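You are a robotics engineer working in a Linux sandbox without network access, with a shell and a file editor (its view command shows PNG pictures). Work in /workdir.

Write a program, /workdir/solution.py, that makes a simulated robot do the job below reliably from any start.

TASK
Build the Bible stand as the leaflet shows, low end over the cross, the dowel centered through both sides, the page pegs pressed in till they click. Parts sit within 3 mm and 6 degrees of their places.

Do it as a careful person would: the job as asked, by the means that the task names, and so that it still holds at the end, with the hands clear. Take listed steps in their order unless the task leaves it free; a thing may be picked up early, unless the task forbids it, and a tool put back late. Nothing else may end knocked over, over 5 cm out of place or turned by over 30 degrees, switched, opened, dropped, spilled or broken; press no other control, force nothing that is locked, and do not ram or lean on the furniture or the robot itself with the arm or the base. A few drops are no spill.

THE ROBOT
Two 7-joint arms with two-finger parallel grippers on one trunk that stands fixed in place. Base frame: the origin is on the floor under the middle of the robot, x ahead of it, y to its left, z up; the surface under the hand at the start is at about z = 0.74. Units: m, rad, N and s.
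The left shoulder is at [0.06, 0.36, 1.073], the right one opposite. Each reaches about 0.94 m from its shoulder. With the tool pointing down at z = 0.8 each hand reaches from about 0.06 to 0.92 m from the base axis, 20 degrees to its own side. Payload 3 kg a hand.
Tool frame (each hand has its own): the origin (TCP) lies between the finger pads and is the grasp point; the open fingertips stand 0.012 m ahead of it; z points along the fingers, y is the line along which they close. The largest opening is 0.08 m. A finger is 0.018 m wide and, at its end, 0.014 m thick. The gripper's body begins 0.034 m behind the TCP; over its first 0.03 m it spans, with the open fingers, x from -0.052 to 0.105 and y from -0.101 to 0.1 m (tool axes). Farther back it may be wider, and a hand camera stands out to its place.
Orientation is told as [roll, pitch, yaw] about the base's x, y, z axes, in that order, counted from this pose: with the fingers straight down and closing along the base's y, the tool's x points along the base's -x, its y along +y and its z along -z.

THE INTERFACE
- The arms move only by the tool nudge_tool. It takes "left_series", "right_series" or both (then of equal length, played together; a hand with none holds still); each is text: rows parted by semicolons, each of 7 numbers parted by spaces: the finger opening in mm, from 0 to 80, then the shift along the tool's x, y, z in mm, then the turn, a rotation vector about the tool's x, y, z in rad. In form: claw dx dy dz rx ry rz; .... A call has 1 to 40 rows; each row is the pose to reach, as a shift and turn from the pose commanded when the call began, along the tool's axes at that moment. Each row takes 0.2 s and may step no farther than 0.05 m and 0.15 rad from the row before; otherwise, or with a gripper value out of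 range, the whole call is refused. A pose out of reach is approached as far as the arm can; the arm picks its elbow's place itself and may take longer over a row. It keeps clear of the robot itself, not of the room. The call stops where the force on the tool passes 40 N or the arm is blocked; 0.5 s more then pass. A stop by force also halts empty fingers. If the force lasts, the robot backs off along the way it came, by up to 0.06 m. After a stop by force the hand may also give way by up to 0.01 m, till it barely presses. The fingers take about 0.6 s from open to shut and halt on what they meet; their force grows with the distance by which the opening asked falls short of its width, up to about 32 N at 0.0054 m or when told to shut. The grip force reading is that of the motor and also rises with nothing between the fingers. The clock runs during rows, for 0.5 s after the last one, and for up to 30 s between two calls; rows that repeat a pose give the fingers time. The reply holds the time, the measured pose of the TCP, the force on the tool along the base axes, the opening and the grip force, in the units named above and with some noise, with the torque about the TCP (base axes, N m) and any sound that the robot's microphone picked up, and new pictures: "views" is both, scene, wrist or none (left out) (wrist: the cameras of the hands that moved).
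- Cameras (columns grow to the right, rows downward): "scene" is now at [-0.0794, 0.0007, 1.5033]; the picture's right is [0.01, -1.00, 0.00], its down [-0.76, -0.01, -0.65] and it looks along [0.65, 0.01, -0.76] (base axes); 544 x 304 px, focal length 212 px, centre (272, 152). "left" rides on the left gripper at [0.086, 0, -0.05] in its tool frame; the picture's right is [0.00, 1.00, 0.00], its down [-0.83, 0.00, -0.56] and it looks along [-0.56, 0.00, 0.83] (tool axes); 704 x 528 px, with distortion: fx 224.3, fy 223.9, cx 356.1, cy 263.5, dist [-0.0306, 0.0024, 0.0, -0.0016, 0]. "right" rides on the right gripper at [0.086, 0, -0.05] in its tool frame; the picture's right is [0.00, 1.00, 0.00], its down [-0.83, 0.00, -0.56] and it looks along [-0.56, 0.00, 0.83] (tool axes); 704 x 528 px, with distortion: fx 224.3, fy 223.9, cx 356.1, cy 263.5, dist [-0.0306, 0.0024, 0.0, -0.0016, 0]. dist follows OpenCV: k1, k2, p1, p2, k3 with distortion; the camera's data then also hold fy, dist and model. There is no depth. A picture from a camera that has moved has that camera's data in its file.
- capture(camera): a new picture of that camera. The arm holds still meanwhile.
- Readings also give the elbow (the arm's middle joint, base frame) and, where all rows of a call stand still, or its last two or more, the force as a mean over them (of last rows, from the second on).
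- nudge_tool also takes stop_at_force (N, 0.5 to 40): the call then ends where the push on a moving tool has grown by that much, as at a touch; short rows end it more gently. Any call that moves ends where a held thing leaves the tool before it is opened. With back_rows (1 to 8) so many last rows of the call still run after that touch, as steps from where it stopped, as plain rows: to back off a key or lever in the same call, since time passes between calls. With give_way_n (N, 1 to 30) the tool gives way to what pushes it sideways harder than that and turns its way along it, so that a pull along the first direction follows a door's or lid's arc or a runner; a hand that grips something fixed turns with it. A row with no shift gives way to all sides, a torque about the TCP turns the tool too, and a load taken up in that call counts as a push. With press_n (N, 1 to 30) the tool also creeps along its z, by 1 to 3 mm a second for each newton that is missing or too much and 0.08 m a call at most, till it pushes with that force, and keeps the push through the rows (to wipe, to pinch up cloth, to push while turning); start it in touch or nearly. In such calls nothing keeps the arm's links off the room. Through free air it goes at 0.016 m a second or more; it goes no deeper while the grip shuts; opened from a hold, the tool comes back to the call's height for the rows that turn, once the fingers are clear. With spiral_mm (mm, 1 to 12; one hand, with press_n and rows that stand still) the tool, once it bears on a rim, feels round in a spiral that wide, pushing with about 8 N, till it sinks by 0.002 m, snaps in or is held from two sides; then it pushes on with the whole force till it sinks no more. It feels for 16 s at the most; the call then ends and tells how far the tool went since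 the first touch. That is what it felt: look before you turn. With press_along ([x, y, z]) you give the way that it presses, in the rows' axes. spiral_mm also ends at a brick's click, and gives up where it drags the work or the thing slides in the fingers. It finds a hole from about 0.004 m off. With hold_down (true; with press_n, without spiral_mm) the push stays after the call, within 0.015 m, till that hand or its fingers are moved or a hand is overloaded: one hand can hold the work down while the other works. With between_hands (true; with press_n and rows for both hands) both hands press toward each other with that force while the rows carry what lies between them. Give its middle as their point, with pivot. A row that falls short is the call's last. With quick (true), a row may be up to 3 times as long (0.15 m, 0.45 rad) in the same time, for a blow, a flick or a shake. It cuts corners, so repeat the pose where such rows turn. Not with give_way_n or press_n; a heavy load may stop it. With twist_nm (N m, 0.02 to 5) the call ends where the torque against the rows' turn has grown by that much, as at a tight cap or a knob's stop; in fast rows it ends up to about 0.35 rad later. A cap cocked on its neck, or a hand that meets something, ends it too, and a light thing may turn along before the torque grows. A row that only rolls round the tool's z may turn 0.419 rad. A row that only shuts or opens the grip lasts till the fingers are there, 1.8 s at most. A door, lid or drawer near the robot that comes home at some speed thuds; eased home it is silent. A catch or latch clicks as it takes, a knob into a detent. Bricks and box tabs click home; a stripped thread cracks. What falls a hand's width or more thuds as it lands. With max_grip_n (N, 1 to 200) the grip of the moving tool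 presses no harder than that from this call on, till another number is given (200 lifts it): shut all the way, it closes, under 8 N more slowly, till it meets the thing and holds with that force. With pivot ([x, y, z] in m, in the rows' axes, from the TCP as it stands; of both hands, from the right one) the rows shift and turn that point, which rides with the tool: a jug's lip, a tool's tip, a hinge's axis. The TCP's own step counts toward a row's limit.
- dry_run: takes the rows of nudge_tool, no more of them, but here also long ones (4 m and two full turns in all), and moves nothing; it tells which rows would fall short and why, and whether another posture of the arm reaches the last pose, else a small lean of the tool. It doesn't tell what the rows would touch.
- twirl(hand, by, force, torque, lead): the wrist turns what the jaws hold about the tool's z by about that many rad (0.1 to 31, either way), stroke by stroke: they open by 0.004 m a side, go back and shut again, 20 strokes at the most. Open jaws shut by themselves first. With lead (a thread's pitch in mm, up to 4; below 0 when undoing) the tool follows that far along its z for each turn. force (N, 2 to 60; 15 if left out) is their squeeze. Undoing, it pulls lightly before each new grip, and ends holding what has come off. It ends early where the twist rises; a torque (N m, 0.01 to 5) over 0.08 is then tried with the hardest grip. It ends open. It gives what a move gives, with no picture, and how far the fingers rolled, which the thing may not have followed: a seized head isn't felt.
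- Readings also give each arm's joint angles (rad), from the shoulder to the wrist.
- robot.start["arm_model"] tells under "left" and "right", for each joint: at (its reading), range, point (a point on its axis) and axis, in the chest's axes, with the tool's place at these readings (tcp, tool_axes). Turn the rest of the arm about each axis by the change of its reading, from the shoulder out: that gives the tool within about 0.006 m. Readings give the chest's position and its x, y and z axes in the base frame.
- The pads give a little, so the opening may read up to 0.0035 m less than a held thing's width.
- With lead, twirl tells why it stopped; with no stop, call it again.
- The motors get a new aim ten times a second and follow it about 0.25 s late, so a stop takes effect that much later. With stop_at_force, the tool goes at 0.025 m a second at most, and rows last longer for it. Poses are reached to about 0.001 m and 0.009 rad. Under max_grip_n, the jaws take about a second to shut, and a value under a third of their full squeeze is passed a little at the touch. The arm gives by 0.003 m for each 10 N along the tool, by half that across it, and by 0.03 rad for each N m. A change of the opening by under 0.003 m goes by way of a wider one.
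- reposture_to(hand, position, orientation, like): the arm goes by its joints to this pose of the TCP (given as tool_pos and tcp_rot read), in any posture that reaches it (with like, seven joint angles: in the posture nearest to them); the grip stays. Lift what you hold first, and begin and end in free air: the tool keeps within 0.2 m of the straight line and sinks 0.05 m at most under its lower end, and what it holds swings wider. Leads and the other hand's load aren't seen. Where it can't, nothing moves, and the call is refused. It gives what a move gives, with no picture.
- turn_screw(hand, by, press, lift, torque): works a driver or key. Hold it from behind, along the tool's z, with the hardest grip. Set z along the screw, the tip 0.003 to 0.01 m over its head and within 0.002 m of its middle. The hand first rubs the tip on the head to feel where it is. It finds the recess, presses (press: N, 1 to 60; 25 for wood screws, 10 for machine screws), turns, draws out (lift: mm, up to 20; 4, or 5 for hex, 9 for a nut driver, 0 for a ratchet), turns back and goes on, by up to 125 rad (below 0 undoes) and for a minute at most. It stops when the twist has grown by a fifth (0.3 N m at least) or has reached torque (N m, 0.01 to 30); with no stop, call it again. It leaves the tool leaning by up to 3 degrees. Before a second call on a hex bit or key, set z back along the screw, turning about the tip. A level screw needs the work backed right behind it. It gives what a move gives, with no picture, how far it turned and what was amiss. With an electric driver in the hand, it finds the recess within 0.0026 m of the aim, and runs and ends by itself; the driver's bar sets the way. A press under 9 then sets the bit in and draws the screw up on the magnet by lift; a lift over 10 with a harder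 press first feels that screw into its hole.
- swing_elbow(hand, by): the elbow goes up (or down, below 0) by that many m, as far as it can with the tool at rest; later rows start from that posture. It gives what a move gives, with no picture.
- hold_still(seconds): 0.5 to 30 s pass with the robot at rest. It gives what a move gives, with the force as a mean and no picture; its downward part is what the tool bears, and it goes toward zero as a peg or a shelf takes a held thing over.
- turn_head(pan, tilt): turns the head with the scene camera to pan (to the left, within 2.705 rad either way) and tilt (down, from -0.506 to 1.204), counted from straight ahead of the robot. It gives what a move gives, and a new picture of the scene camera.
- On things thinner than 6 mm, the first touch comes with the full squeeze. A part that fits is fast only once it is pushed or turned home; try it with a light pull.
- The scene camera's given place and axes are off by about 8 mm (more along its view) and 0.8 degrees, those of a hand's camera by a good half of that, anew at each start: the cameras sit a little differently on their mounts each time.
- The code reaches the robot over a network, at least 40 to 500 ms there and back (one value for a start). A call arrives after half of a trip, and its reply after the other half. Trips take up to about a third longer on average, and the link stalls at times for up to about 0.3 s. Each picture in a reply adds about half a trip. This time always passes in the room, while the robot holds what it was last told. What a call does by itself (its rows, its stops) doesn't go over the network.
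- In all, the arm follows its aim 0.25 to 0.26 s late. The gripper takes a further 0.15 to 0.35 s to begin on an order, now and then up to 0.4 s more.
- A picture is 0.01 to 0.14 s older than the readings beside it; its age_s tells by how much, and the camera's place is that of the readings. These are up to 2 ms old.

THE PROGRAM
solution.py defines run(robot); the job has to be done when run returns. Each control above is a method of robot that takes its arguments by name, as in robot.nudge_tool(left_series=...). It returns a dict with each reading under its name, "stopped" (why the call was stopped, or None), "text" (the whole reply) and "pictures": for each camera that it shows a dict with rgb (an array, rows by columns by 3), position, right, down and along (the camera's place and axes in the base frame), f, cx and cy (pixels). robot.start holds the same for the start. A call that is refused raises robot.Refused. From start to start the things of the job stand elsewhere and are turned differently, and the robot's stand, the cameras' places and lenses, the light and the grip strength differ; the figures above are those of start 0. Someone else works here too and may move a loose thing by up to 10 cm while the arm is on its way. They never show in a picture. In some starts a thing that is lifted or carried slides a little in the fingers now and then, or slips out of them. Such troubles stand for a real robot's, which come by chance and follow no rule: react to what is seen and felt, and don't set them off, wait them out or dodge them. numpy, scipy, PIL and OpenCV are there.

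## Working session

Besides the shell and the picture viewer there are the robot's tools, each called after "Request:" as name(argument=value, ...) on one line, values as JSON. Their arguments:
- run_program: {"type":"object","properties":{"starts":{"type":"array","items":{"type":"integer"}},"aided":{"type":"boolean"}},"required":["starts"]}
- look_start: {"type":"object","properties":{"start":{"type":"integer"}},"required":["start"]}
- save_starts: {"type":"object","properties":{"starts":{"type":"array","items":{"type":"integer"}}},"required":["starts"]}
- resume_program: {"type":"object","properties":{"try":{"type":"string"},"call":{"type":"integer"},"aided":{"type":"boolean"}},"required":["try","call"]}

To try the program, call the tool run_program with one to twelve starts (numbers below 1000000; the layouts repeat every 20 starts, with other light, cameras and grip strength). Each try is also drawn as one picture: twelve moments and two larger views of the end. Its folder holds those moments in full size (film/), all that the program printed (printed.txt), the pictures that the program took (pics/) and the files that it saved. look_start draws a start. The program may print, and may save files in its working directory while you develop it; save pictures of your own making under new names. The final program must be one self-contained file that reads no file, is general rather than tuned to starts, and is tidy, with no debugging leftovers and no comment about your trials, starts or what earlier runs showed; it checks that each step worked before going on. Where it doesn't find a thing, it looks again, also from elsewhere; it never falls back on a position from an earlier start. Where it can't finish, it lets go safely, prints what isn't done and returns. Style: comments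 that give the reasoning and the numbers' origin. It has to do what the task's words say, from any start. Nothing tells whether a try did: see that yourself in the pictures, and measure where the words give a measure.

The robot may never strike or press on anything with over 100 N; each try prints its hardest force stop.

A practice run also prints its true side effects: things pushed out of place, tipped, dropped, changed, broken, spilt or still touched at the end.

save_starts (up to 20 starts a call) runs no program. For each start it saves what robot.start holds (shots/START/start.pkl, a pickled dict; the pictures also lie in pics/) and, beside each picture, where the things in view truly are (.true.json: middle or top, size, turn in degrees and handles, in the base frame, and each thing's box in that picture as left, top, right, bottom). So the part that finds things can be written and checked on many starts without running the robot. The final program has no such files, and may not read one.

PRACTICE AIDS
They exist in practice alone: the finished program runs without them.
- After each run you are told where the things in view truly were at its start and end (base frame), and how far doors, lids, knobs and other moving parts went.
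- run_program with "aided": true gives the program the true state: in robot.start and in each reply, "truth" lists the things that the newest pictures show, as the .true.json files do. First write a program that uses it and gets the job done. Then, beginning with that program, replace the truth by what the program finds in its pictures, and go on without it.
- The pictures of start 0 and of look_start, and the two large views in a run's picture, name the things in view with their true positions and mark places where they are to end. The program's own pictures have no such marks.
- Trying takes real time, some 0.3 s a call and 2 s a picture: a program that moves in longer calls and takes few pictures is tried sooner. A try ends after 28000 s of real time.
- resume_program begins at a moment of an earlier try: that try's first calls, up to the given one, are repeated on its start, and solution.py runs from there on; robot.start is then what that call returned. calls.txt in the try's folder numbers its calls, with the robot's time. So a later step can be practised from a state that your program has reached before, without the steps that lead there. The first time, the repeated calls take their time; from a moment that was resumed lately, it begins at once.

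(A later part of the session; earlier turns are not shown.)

```bash
cd /workdir; cat dev/hook.py; cat /tmp/tail.py; cat dev/tr.sh; cat dev/sv.py; cat dev/build.sh
```

```text
# ======================= dev instrumentation =======================
import pickle, time, traceback, sys, glob, builtins
np.set_printoptions(suppress=True,linewidth=220,precision=2)
def ypr(tool):
    R = tool @ DOWN
    return np.array([heading(R[:, 0]), -np.arcsin(np.clip(R[2, 0], -1, 1)), np.arctan2(R[2, 1], R[2, 2])])
class Dev: cost={}; w0=time.time(); n=0; t=0; calls=0; save=True; last_truth=[]; truth={}; job=None; log=None; sups=[]; on_call=None; dry=0
def log(*a):
    if Dev.log is None: Dev.log=open('log.txt','w')
    builtins.print(*a,file=Dev.log,flush=True)
def print(*a,**k):
    if sys.exc_info()[0] and issubclass(sys.exc_info()[0],(ValueError,cv2.error)): log(traceback.format_exc())
    log('>>>',*a); builtins.print('#%d'%Dev.calls,*a)
def _note_truth(r):
    tr=r.get('truth')
    if isinstance(tr,dict): tr=tr.get('things',[]) if 'things' in tr else [t for v in tr.values() for t in (v['things'] if isinstance(v,dict) else v)]
    Dev.last_truth=tr or Dev.last_truth
class Spy:
    def __init__(s,r): s.r=r; s.start=r.start; s.Refused=r.Refused; _note_truth(r.start)
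    def __getattr__(s,name):
        def f(**kw):
            if Dev.on_call: kw=Dev.on_call(name,kw) or kw
            w0=time.time(); t0=Dev.t; r=getattr(s.r,name)(**kw); c=Dev.cost.setdefault(name,[0,0,0]); c[0]+=1; c[1]+=time.time()-w0; c[2]+=r.get('t',t0)-t0; Dev.t=r.get('t',Dev.t); _note_truth(r)
            Dev.calls+=name!='dry_run' or DRY_COUNTS
            extra=[l for l in (r.get('text') or '').split('\n') if l and not l.startswith(('t:','left_','right_','chest','head','left joints','right joints','every row'))]
            extra=[l.replace('the force on the tool changed by as much as was asked; the commanded pose now lies on the row\'s line, as far along as the tool got','touch') for l in extra]
            extra=[l for l in extra if not l.startswith('stops so far')]
            if name in('swing_elbow','reposture_to'): extra=[kw['hand']]+extra
            if any('out of reach' in l for l in extra) or name in('swing_elbow','reposture_to'): extra+=[h[0]+str(np.array(r[h+'_joint angles'])) for h in ('left','right')]
            if name!='capture' and extra: log('      #%d t=%.1f'%(Dev.calls,Dev.t),name[:3],' | '.join(l[:150] for l in extra))
            Dev.reply=r
            return r
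        return f
DRY_COUNTS=True
def _fmt(T): return '%s %s'%(T[:3,3]*1e3,np.degrees(Rotation.from_matrix(T[:3,:3]).as_euler('xyz')))
def wrapm(cls,name,after=None,before=None):
    old=getattr(cls,name)
    def new(self,*a,**k):
        b=before(self,*a,**k) if before else None
        r=old(self,*a,**k)
        if after: after(self,r,b,*a,**k)
        return r
    setattr(cls,name,new)
def _F(a): return np.array(Dev.reply.get(a.name+'_mean force') or Dev.reply.get(a.name+'_wrist_force') or [0,0,0])
def _settled(self,r,b,goal,tip=(0,0,0),*a,**k):
    log('    settle #%d calls=%d miss'%(Dev.calls,Dev.calls-b),(apply(self.tool,tip)-apply(goal,tip))*1e3,untwist(inv(goal)@self.tool)[3:]*1e3)
wrapm(Arm,'settle',_settled,lambda *a,**k:Dev.calls)
wrapm(Arm,'slide',lambda self,r,b,v,*a,**k:log('    slide #%d'%Dev.calls,self.name,'asked',np.array(v)*1e3,'went',(self.tool[:3,3]-b)*1e3,'stop',r,'F',_F(self),'w %.1f'%self.width),lambda self,*a,**k:self.tool[:3,3].copy())
wrapm(Arm,'fingers',lambda self,r,b,o,*a,**k:log('    fingers #%d'%Dev.calls,self.name,'%.0f'%o,'w %.1f'%self.width,'F',_F(self),'q',self.joints))
wrapm(Arm,'move',lambda self,r,b,*g,**k:self.part and len(g)>1 and log('    carried #%d'%Dev.calls,self.name,'at %.2f'%g[0][2,3]))
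def _parts(job): return [(p.shape.name,p.pose,p.seat and p.seat.name,[a.name for a in job.arms if a.part is p]) for p in job.world.parts]
def _captured(self,v,b):
    Dev.n+=1; v.n=Dev.n; v.hand=self.name; v.truth=Dev.last_truth
    if Dev.save:
        d=dict(png=cv2.imencode('.png',v.rgb)[1],nominal=v.nominal,eye=v.eye,blockers=v.blockers,focal=v.focal,centre=v.centre,dist=v.dist,hand=self.name,
               tools={a.name:a.tool for a in (self,self.other)},widths={a.name:a.width for a in (self,self.other)},call=Dev.calls,truth=Dev.last_truth,parts=_parts(Dev.job))
        pickle.dump(d,open('v_%03d.pkl'%Dev.n,'wb'))
wrapm(Arm,'capture',_captured)
wrapm(World,'fit',lambda self,fit,b,*a,**k:Dev.sups.append('%.2f'%fit.support))
_loc=World.locate
def _locate(self,group,views,frame,*a,**k):
    Dev.sups=[]; ids=[v.n for v in views]; head='  locate #%d %s+%d v%s'%(Dev.calls,group[0].shape.name,len(group)-1,ids if len(ids)<5 else 'many'); T0=group[0].pose
    try: _loc(self,group,views,frame,*a,**k)
    except Trouble: log(head,'FAILED',Dev.sups); raise
    seat=Dev.job.seat; x=untwist(inv(frame)@group[0].pose@inv(T0)@frame)
    log(head,'sup','/'.join(Dev.sups),'x',x[:3]*1e3,np.degrees(x[3:6]),*(('seat',_fmt(inv(self.place_of(seat))@group[0].pose)) if group[0].shape is seat.shape else ('at',_fmt(group[0].pose))))
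World.locate=_locate
def _picked(self,r,b,*a,**k):
    if not k.get('ask',True): return
    if r[1] is None: return log('  pick %.1fs none'%(time.process_time()-b))
    part,arm,g,place=r[1]; T=place@g.tool
    log('  pick %.1fs total %.0f'%(time.process_time()-b,r[0]),arm.name,part.shape.name,'tcp',T[:3,3]*1e3,'ypr',np.degrees(ypr(T)),'held at',g.held[:3,3]*1e3,'cost %.1f open %.0f'%(g.cost,g.opening),'crowd %.1f'%self.world.crowding(hand(T,g.opening),4,[part]))
wrapm(Plan,'pick',_picked,lambda *a,**k:time.process_time())
wrapm(Plan,'drawing',lambda self,r,b,*a:log('  drawing %.1fs cost %.0f'%(time.process_time()-b,r[0]),*((r[1][0].name,r[1][1][:3,3]*1e3,np.degrees(ypr(r[1][1])),'way',r[1][2]*1e3) if r[1] else ())),lambda *a:time.process_time())
wrapm(Plan,'laying',lambda self,r,b,*a:log('  laying %.1fs'%(time.process_time()-b),r[:3,3]*1e3,np.degrees(ypr(r))),lambda *a:time.process_time())
for _n in ('hand_over','put_down'): wrapm(Job,_n,None,lambda self,*a,_n=_n,**k:print(_n))
wrapm(World,'refit',lambda self,r,b,part,*a,**k:setattr(part,'sup',r))
wrapm(World,'review',lambda self,r,b,views:log('  review',[(p.shape.name,'%.2f'%p.sup,p in self.parts) for p in b if hasattr(p,'sup')]),lambda self,views:self.stand() if self.plinth else [])
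def _found(self,r,b,views):
    Dev.views=views; log('  find_all v%d-%d %.0fs missing'%(min(v.n for v in views),max(v.n for v in views),time.process_time()-b),{s.name:self.missing(s) for s in KIT if self.missing(s)})
wrapm(World,'find_all',_found,lambda *a:time.process_time())
TN={'stand plinth':PLINTH,'sloped stand side':SIDE,'notched rail':RAIL,'book ledge':LEDGE,'long dowel':DOWEL,'page peg':PEG}
def _surveyed(self,r,b):
    w=self.world; tr={(t['name'],tuple(t['centre'])):t for v in Dev.views for t in v.truth if t['name'] in TN and 'centre' in t}; worst=0
    for p in w.parts:
        c=[(np.linalg.norm(p.middle()-t['centre'])*1e3,t['tilt']) for t in tr.values() if TN[t['name']] is p.shape]; e=min(c) if c else (-1,-1); worst=max(worst,e[0])
        log('   ',p.shape.name,'sup %.2f'%getattr(p,'sup',0),_fmt(p.pose),'truth err %.1f tilt %s'%e,*((p.seat.name,_fmt(inv(w.place_of(p.seat))@p.twin(w.place_of(p.seat)))) if p.seat else ()))
    if worst>2.5: print('SURVEY ERROR %.1f'%worst)
    Dev.final=list(tr.values())
wrapm(Job,'survey',_surveyed)
def verdict():
    if not any(t['name']=='stand plinth' for t in getattr(Dev,'final',[])): return 'no truth'
    T=getattr(Dev,'final',[]); pl=[t for t in T if t['name']=='stand plinth']
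    if not pl: return 'no truth'
    F=shift(*pl[0]['centre'][:2],PLINTH_TOP)@Dev.job.world.plinth.pose@shift(*-Dev.job.world.plinth.pose[:3,:3].T@Dev.job.world.plinth.pose[:3,3]); out=[]
    for s in SEATS:
        c=[np.linalg.norm(apply(F@s.pose,s.shape.middle)-t['centre'])*1e3 for t in T if TN[t['name']] is s.shape]; out.append(min(c) if c else 99)
    return ('GOOD ' if max(out)<2.6 else 'BAD ')+' '.join('%.1f'%x for x in out)
def save_state(job,tag):
    pickle.dump(dict(parts=_parts(job),clutter=job.world.clutter,spots=job.world.spots,calls=Dev.calls,n=Dev.n,arms={a.name:dict(opening=a.opening,mount=a.mount,offsets=a.offsets,grip=a.grip) for a in job.arms}),open('state_%04d.pkl'%Dev.calls,'wb'))
    log('== %s  (call %d, t=%.0f) wall %.0f cpu %.0f'%(tag,Dev.calls,Dev.t,time.time()-Dev.w0,time.process_time()))
wrapm(Job,'mount',None,lambda self,seat:save_state(self,seat.name))
wrapm(Job,'survey',None,lambda self:save_state(self,'survey'))
def load_state(job,f):
    d=pickle.load(open(f,'rb')); SH={s.name:s for s in KIT}; ST={s.name:s for s in SEATS}
    job.world.parts=[Part(SH[n],T) for n,T,s,h in d['parts']]; job.world.clutter=d['clutter']; job.world.spots=d['spots']; Dev.calls=d['calls']; Dev.n=d['n']
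    for p,q in zip(job.world.parts,d['parts']): p.seat=ST.get(q[2])
    for a in job.arms: a.__dict__.update(d['arms'][a.name])
RESUME=[]; SKIP_SURVEY=False; STOP_AT=None
def _stop(self,seat):
    if seat.name==STOP_AT: raise SystemError('stop')
wrapm(Job,'mount',None,_stop)
def run(robot):
    job=Dev.job=Job(Spy(robot))
    try:
        if robot.start['t']>1:
            import re
            def when(r): return float(re.search(r'call %d, t=(\d+)'%r[2],open('/workdir/runs/%03d_start%d/log.txt'%r[:2]).read())[1])
            r=min(RESUME,key=lambda r:abs(when(r)-robot.start['t'])); log('resumed',r)
            load_state(job,'/workdir/runs/%03d_start%d/state_%04d.pkl'%r)
            if SKIP_SURVEY:
                def once(): del job.survey
                job.survey=once
        job.build()
    except Exception: traceback.print_exc(file=sys.stdout,limit=-3)
    print(verdict(),'t=%.0f wall %.0f cpu %.0f pics %d'%(Dev.t,time.time()-Dev.w0,time.process_time(),Dev.n))
RESUME=[(26,69,356)]; SKIP_SURVEY=True
#!/bin/bash
# tr.sh rundir [lines before] [width]
grep -v "truth err" $1/log.txt | sed 's/ *| *stops so far: [0-9]*, the hardest at [0-9]* N//; s/stops so far: [0-9]*, the hardest at [0-9]* N *|* *//; s/ (1 is at the shoulder)//; s/approached as far as the arm can: //; s/; the commanded pose is now the measured one//; s/ (the readings are from after the stop)//' | grep -v " \(nud\|dry\|rep\) *$" | grep -B${2:-7} ">>> \(At\|SURVEY\)" | cut -c1-${3:-200}
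# sv.py run id,id,... [cols] [scale] [o]
from dv import *
a=sys.argv; V=views(a[1],[int(i) for i in a[2].split(',')]); cols=int(a[3]) if len(a)>3 else 3; sc=float(a[4]) if len(a)>4 else 1
mont([overlay(v,sc=sc) for v in V],cols,'/workdir/dev/a.png') if len(a)>5 else mont([bright(v.rgb)[::-1,::-1] for v in V],cols,'/workdir/dev/a.png',sc)
#!/bin/bash
cd /workdir; cat src/[a-z]_*.py "$@" > solution.py; python3 -m py_compile solution.py && wc -l solution.py
```

```bash
cd /workdir; echo "STOP_AT='low rail'" > /tmp/tail.py; dev/build.sh dev/hook.py /tmp/tail.py
```

```text
2114 solution.py
```

Request:
run_program(starts=[123], aided=true)

```text
start 123: the program ran to its end; ended at 1568 s after 974 calls; force stops 0; side effects: none; picture: runs/030_start123/film.png
truly, at the start (base frame, m): stand plinth middle [0.568, -0.067, 0.751], turned -86.0 degrees; sloped stand side middle [0.596, -0.233, 0.815], turned -104.0 degrees; sloped stand side middle [0.587, -0.27, 0.815], turned -104.0 degrees; notched rail middle [0.562, 0.082, 0.76], turned 2.0 degrees; notched rail middle [0.561, 0.116, 0.76], turned 2.0 degrees; notched rail middle [0.56, 0.15, 0.76], turned 2.0 degrees; book ledge middle [0.558, 0.184, 0.772], turned 2.0 degrees; long dowel middle [0.408, 0.002, 0.757], turned -97.0 degrees; page peg middle [0.478, -0.213, 0.757], turned -165.0 degrees; page peg middle [0.421, -0.295, 0.757], turned 121.0 degrees; rail holder middle [0.56, 0.133, 0.746], turned 2.0 degrees; side holder middle [0.591, -0.252, 0.748], turned -14.0 degrees; dowel rest middle [0.401, -0.055, 0.748], turned -97.0 degrees; green highlighter barrel middle [0.457, -0.483, 0.783], turned -99.0 degrees; orange highlighter barrel middle [0.515, -0.483, 0.783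], turned -78.0 degrees; purple highlighter barrel middle [0.573, -0.483, 0.783], turned -84.0 degrees
truly, at the end (base frame, m): stand plinth middle [0.577, -0.042, 0.751], turned -73.0 degrees; sloped stand side middle [0.558, 0.02, 0.818], turned -73.0 degrees; sloped stand side middle [0.596, -0.104, 0.818], turned -73.0 degrees; notched rail middle [0.561, 0.086, 0.76], turned 3.0 degrees; notched rail middle [0.56, 0.12, 0.76], turned 3.0 degrees; notched rail middle [0.558, 0.154, 0.76], turned 3.0 degrees; book ledge middle [0.555, 0.189, 0.772], turned 3.0 degrees; long dowel middle [0.612, -0.032, 0.795], turned -73.0 degrees; page peg middle [0.478, -0.213, 0.757], turned -165.0 degrees; side holder middle [0.591, -0.252, 0.748], turned -14.0 degrees; bible stand leaflet middle [0.79, -0.05, 0.873], turned -92.0 degrees; dowel rest middle [0.401, -0.055, 0.748], turned -97.0 degrees; blue highlighter barrel middle [0.631, -0.483, 0.783], turned -87.0 degrees; rail holder middle [0.558, 0.137, 0.746], turned 3.0 degrees; purple highlighter barrel middle [0.573, -0.483, 0.783], turned -84.0 degrees; orange highlighter barrel middle [0.515, -0.483, 0.783], turned -78.0 degrees
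truly, parts that move: light switch rocker turns from -7 (shut) to 7 (open) degrees: 7 at the start, 7 to 7 on the way, 7 at the end; door lever turns from 0 (shut) to 40 (open) degrees: -0 at the start, -0 to -0 on the way, -0 at the end
#88 At the left side: the left side does not go in.
#89 put_down
#204 At the left side: the left side does not go in.
#205 put_down
#308 At the left side: the left side does not go in.
#309 put_down
#409 At the left side: the left side does not go in.
#410 put_down
#518 At the left side: the left side does not go in.
#519 put_down
#623 At the left side: the left side does not go in.
#624 put_down
#866 At the dowel: the dowel does not go into its hole.
Traceback (most recent call last):
  File "solution.py", line 1978, in build
    self.mount(seat)
    ~~~~~~~~~~^^^^^^
  File "solution.py", line 2026, in new
    b=before(self,*a,**k) if before else None
      ~~~~~~^^^^^^^^^^^^^
  File "solution.py", line 2098, in _stop
    if seat.name==STOP_AT: raise SystemError('stop')
                           ^^^^^^^^^^^^^^^^^^^^^^^^^
SystemError: stop
#974 BAD 2.9 0.2 29.2 144.2 148.2 164.6 251.7 150.1 210.2 t=1568 wall 2562 cpu 365 pics 296
```

```bash
cd /workdir; dev/build.sh; cmp solution.py dev/final_v1.py && echo same; grep -v "truth err" runs/030_start123/log.txt | cut -c1-210 | sed -n 1,110p
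```

```text
1986 solution.py
same
== survey  (call 2, t=5) wall 3 cpu 1
      #18 t=28.6 rep left | l[-0.17 -0.67 -0.01  2.62 -0.01  1.19 -0.17] | r[-0.02 -0.68 -0.13  2.62 -0.09  1.2  -0.09]
  review []
  find_all v1-14 81s missing {}
== left side  (call 33, t=53) wall 155 cpu 93
  pick 0.2s total 4 right side tcp [ 603.33 -235.99  834.19] ypr [-14.33 -30.99   0.07] held at [ 8.   0.  76.4] cost 2.5 open 18 crowd 0.0
  locate #36 side+0 v[15] sup 0.76/0.75 x [0.39 0.28 0.11] [-0.02 -0.02  0.16] seat [  19.15 -232.04   -4.1 ] [  0.04  -0.01 -17.31]
    slide #37 right asked [  1.83   1.08 -57.78] went [  3.2   1.5 -58.5] stop False F [ 0.23  0.05 -0.33] w 17.4
  locate #38 side+0 v[15, 16] sup 0.70/0.70 x [ 0.64 -0.27 -0.11] [-0.04 -0.01  0.  ] seat [  19.78 -232.39   -4.21] [  0.01  -0.03 -17.3 ]
    settle #41 calls=3 miss [-0.06 -0.24  0.5 ] [-1.2   0.58  1.06]
    slide #42 right asked [ 15.05  -3.53 -26.21] went [ 13.3  -3.6 -26.3] stop False F [ 0.11 -0.33 -0.03] w 17.4
    settle #43 calls=1 miss [-0.45 -0.07 -0.19] [-1.2   0.58  1.06]
    fingers #44 right 0 w 8.6 F [ 0.1   0.15 -0.2 ] q [ 0.09  0.41  0.06  2.24 -1.67  0.22  1.99]
    slide #45 right asked [ 0.  0. 30.] went [ 1.7  0.2 29.8] stop False F [-0.07 -0.03 -0.58] w 8.6
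    carried #47 right at 0.90
  locate #50 plinth+0 v[17, 18] sup 0.63/0.63 x [ 0.77  2.34 -0.  ] [0.   0.   1.01] at [568.27 -65.57 762.  ] [ 0.   -0.    4.18]
  locate #50 side+0 v[17, 18] sup 0.70/0.70/0.69/0.30/0.66/0.65 x [-1.95 -0.13  0.61] [-0.05 -0.27  0.14] seat [ 1.84 -2.81 42.84] [-0.13 -0.27 -1.09]
    settle #54 calls=4 miss [-0.25 -0.36  0.16] [ 4.07 -2.64 -1.12]
      #55 t=114.4 nud stopped in row 5 (right hand): touch
    slide #55 right asked [ -0.    -0.   -19.65] went [ 0.3 -0.5 -3.1] stop True F [ 1.9 -0.4  1.1] w 8.6
  locate #57 plinth+0 v[19, 20] sup 0.63/0.63 x [-0.11  0.52 -0.  ] [0.   0.   0.32] at [568.12 -65.05 762.  ] [ 0.  -0.   4.5]
  locate #57 side+0 v[19, 20] sup 0.64/0.64/0.64/0.35/0.56/0.65 x [-0.48 -0.01  0.24] [0.   0.07 0.04] seat [ 1.22 -1.32 12.58] [-0.22 -0.37 -0.42]
    settle #60 calls=3 miss [ 0.04  0.2  -0.06] [-4.52  1.64  1.78]
      #61 t=119.5 nud stopped in row 4 (right hand): touch
    slide #61 right asked [ -0.    -0.   -19.02] went [ 0.1  0.1 -1.6] stop True F [-0.2  0.  -0.1] w 8.6
  locate #63 plinth+0 v[21, 22] sup 0.66/0.66 x [ 0.02 -0.24 -0.  ] [ 0.    0.   -0.05] at [568.16 -65.29 762.  ] [ 0.   -0.    4.45]
  locate #63 side+0 v[21, 22] sup 0.66/0.64/0.66/0.38/0.58/0.65 x [ 0.34  0.02 -0.1 ] [ 0.08 -0.03 -0.04] seat [-0.19  0.38 13.33] [0.19 0.07 0.09]
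    settle #65 calls=2 miss [ 0.26 -0.31 -0.56] [-3.63  3.15  0.38]
      #66 t=123.8 nud stopped in row 5 (right hand): touch
    slide #66 right asked [ -0.    -0.   -18.94] went [-0.8  0.3 -1.8] stop True F [-0.3  0.7  0.4] w 8.6
  locate #68 plinth+0 v[23, 24] sup 0.65/0.65 x [ 0.03  0.09 -0.  ] [ 0.    0.   -0.01] at [568.18 -65.2  762.  ] [ 0.   -0.    4.44]
  locate #68 side+0 v[23, 24] sup 0.65/0.65/0.60/0.32/0.65/0.64 x [-0.09  0.08  0.  ] [ 0.14  0.04 -0.02] seat [ 0.03  0.87 13.15] [ 0.11 -0.18  0.07]
    settle #69 calls=1 miss [-0.07  0.09 -0.55] [-2.23 -3.18 -0.15]
      #70 t=126.9 nud stopped in row 3 (right hand): touch
    slide #70 right asked [ -0.    -0.   -18.95] went [ 0.  -0.2 -2.1] stop True F [ 0.1 -0.9  1. ] w 8.6
  locate #72 plinth+0 v[25, 26] sup 0.60/0.60 x [-0.18  0.21 -0.  ] [0.   0.   0.11] at [567.98 -65.01 762.  ] [0.   0.   4.55]
  locate #72 side+0 v[25, 26] sup 0.65/0.65/0.65/0.39/0.62/0.65 x [-0.02 -0.06 -0.11] [ 0.14  0.19 -0.01] seat [-0.11 -1.55 12.98] [-0.02  0.01 -0.1 ]
    settle #75 calls=3 miss [-0.28 -0.04 -0.4 ] [1.14 0.15 1.29]
      #76 t=132.2 nud stopped in row 5 (right hand): touch
    slide #76 right asked [ -0.    -0.   -19.08] went [-0.2 -0.2 -1.9] stop True F [0.2 0.7 0.9] w 8.6
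  locate #78 plinth+0 v[27, 28] sup 0.58/0.58 x [ 0.3  -0.05 -0.  ] [ 0.    0.   -0.02] at [568.28 -65.03 762.  ] [0.   0.   4.53]
  locate #78 side+0 v[27, 28] sup 0.66/0.65/0.65/0.38/0.65/0.64 x [ 0.13 -0.1   0.02] [ 0.01 -0.03 -0.07] seat [ 0.27 -0.36 13.08] [-0.11 -0.14 -0.17]
    settle #85 calls=7 miss [-0.08  0.58  1.08] [ 1.13 -2.38 -0.27]
      #86 t=141.4 nud stopped in row 5 (right hand): touch
    slide #86 right asked [ -0.    -0.   -20.58] went [ 0.4  0.3 -3.4] stop True F [-0.8 -0.3 -0.3] w 8.6
  locate #88 plinth+0 v[29, 30] sup 0.61/0.61 x [-0.08 -0.12 -0.  ] [ 0.  0. -0.] at [568.21 -65.16 762.  ] [0.   0.   4.53]
  locate #88 side+0 v[29, 30] sup 0.65/0.65/0.62/0.26/0.62/0.64 x [ 0.06 -0.2   0.01] [ 0.02  0.09 -0.03] seat [-0.73  0.75 13.15] [-0.1  -0.04 -0.11]
>>> At the left side: the left side does not go in.
>>> put_down
    slide #90 right asked [ 0.  0. 30.] went [ 0.5 -0.2 30. ] stop False F [ 0.14  0.15 -0.6 ] w 8.6
      #94 t=148.2 dry right hand would fall short: row 16 (row 16: the arm would meet the robot's body; short by 0.01 m and 0.0 rad; another posture of the arm reaches the 
      #95 t=148.2 dry right hand would fall short: row 14 (row 14: the arm would meet the robot's body; short by 0.008 m and 0.0 rad; another posture of the arm reaches the
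  laying 2.9s [ 575.8  -331.18  829.99] [-15.53 -31.11   0.23]
    carried #100 right at 1.00
      #101 t=162.2 nud stopped in row 29 (right hand): touch
    slide #101 right asked [ -0.    -0.   -54.79] went [  0.    0.5 -52.3] stop True F [0.1 0.9 1.1] w 8.6
    fingers #102 right 19 w 18.8 F [ 0.01 -0.18 -0.01] q [-0.48  0.39  0.43  2.34 -1.99  0.26  2.07]
== survey  (call 104, t=169) wall 342 cpu 102
  review [('plinth', '0.65', True)]
  find_all v31-44 21s missing {}
== left side  (call 134, t=214) wall 425 cpu 131
  pick 0.2s total 2 right side tcp [ 594.07 -272.46  824.91] ypr [-14.28 -31.    -0.12] held at [ 8.   0.  66.4] cost 0.0 open 18 crowd 0.0
  locate #137 side+0 v[45] sup 0.71/0.71 x [-0.22 -0.02 -0.1 ] [0.01 0.   0.17] seat [   6.77 -268.5    -3.59] [ -0.1    0.01 -17.43]
    slide #138 right asked [ -0.32  -1.04 -59.27] went [  1.3  -1.8 -59.2] stop False F [ 0.18  0.19 -0.21] w 17.9
  locate #139 side+0 v[45, 46] sup 0.66/0.66 x [ 1.02 -0.09 -0.44] [ 0.03 -0.04 -0.01] seat [   7.82 -268.62   -4.02] [ -0.06  -0.02 -17.44]
    settle #141 calls=2 miss [-0.17 -0.06  0.11] [4.94 0.49 3.58]
    slide #142 right asked [ 15.16  -3.76 -25.82] went [ 15.1  -3.9 -25.5] stop False F [-0.18 -0.13  0.24] w 17.9
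    settle #142 calls=0 miss [-0.06 -0.14  0.32] [4.94 0.49 3.58]
    fingers #143 right 0 w 8.9 F [0.21 0.07 0.  ] q [-0.14  0.42  0.22  2.27 -1.83  0.25  2.06]
    slide #144 right asked [ 0.  0. 30.] went [-0.1 -0.5 29.6] stop False F [ 0.26 -0.28 -0.07] w 8.9
    carried #146 right at 0.90
  locate #149 plinth+0 v[47, 48] sup 0.67/0.67 x [ 0.85  1.55 -0.  ] [0.   0.   0.52] at [568.48 -66.23 762.  ] [0.   0.   3.78]
  locate #149 side+0 v[47, 48] sup 0.73/0.72/0.70/0.29/0.69/0.38 x [-1.44  0.17  0.67] [ 0.11 -0.14  0.12] seat [ 1.49 -0.51 46.11] [-0.03 -0.54 -0.63]
    settle #151 calls=2 miss [ 0.23  0.14 -0.93] [ 1.03 -0.47  3.93]
      #152 t=270.8 nud stopped in row 6 (right hand): touch
    slide #152 right asked [ -0.    -0.   -18.57] went [ 0.  -0.5 -3.9] stop True F [0.9 0.3 0.1] w 8.9
  locate #154 plinth+0 v[49, 50] sup 0.66/0.66 x [-0.79  0.81 -0.  ] [0.  0.  0.7] at [567.64 -65.48 762.  ] [0.   0.   4.48]
  locate #154 side+0 v[49, 50] sup 0.69/0.68/0.66/0.34/0.53/0.39 x [-0.27  0.06  0.08] [-0.    0.   -0.12] seat [ 2.03 -1.24 10.73] [ 0.   -0.03 -0.82]
    settle #165 calls=11 miss [-0.29 -0.35 -0.31] [ 0.96 -2.47 -4.91]
      #166 t=283.8 nud stopped in row 4 (right hand): touch
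    slide #166 right asked [ -0.    -0.   -16.92] went [ 0.7 -0.3 -0.5] stop True F [0.  1.3 0. ] w 8.9
  locate #168 plinth+0 v[51, 52] sup 0.68/0.68 x [-0.49  0.12 -0.  ] [0.  0.  0.2] at [567.14 -65.39 762.  ] [0.   0.   4.68]
  locate #168 side+0 v[51, 52] sup 0.68/0.68/0.62/0.27/0.52/0.37 x [-0.08 -0.3  -0.05] [-0.03  0.01  0.11] seat [ 1.   -1.03 12.51] [-0.2  -0.07 -0.35]
    settle #172 calls=4 miss [-0.29 -0.25 -0.39] [ 1.59 -0.25 -4.31]
      #173 t=289.9 nud stopped in row 4 (right hand): touch
    slide #173 right asked [ -0.    -0.   -18.62] went [ 0.   0.1 -1.1] stop True F [-0.3 -0.2  0.6] w 8.9
  locate #175 plinth+0 v[53, 54] sup 0.66/0.66 x [-0.02  0.29 -0.  ] [0.   0.   0.15] at [567.09 -65.1  762.  ] [0.   0.   4.83]
  locate #175 side+0 v[53, 54] sup 0.69/0.69/0.53/0.24/0.69/0.46 x [ 0.07 -0.11 -0.01] [ 0.04 -0.02 -0.04] seat [-0.15  0.45 13.49] [-0.26 -0.03  0.03]
    settle #182 calls=7 miss [ 0.34 -0.43  0.19] [ 3.64 -0.53 -2.78]
      #183 t=299.2 nud stopped in row 5 (right hand): touch
    slide #183 right asked [ -0.    -0.   -19.69] went [ 0.5  0.  -2.9] stop True F [-0.3  0.1  0.2] w 8.9
  locate #185 plinth+0 v[55, 56] sup 0.71/0.70 x [ 0.37 -0.39 -0.  ] [ 0.    0.   -0.21] at [567.49 -65.46 762.  ] [0.   0.   4.62]
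  locate #185 side+0 v[55, 56] sup 0.70/0.70/0.70/0.27/0.71/0.41 x [-0.1   0.05  0.07] [ 0.07 -0.02 -0.04] seat [ 0.34 -1.07 12.78] [-0.34 -0.05  0.12]
    settle #195 calls=10 miss [-0.31 -0.46  0.8 ] [-5.48 -0.93 -2.26]
      #196 t=311.4 nud stopped in row 5 (right hand): touch
    slide #196 right asked [ -0.    -0.   -20.08] went [-0.1 -0.1 -3.6] stop True F [-0.3  0.5  0.1] w 8.9
  locate #198 plinth+0 v[57, 58] sup 0.70/0.70 x [-0.06 -0.1  -0.  ] [0.   0.   0.05] at [567.44 -65.56 762.  ] [0.   0.   4.67]
  locate #198 side+0 v[57, 58] sup 0.70/0.71/0.71/0.32/0.52/0.37 x [-0.03 -0.07 -0.12] [ 0.14 -0.02  0.07] seat [ 0.76 -0.9  12.59] [-0.12 -0.18 -0.06]
    settle #201 calls=3 miss [ 0.27  0.12 -0.8 ] [ 2.39 -3.2  -0.26]
      #202 t=316.5 nud stopped in row 4 (right hand): touch
    slide #202 right asked [ -0.    -0.   -18.29] went [-1.   0.2 -0.4] stop True F [ 0.4 -0.2  0.2] w 8.9
  locate #204 plinth+0 v[59, 60] sup 0.72/0.72 x [-0.1  -0.21 -0.  ] [ 0.    0.   -0.08] at [567.36 -65.79 762.  ] [0.   0.   4.59]
  locate #204 side+0 v[59, 60] sup 0.69/0.69/0.69/0.26/0.70/0.39 x [ 0.08 -0.03  0.2 ] [ 0.02  0.07 -0.04] seat [-1.79  0.55 13.68] [-0.16 -0.11  0.05]
>>> At the left side: the left side does not go in.
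>>> put_down
    slide #206 right asked [ 0.  0. 30.] went [ 0.2 -0.1 30.2] stop False F [-0.07 -0.31 -0.43] w 8.9
  laying 2.8s [ 425.37 -417.25  820.31] [ 24.81 -31.     0.11]
    carried #214 right at 0.92
      #215 t=338.7 nud stopped in row 27 (right hand): touch
    slide #215 right asked [ -0.    -0.   -53.69] went [  0.3   1.2 -50.7] stop True F [-0.3  0.  -0.1] w 8.9
```

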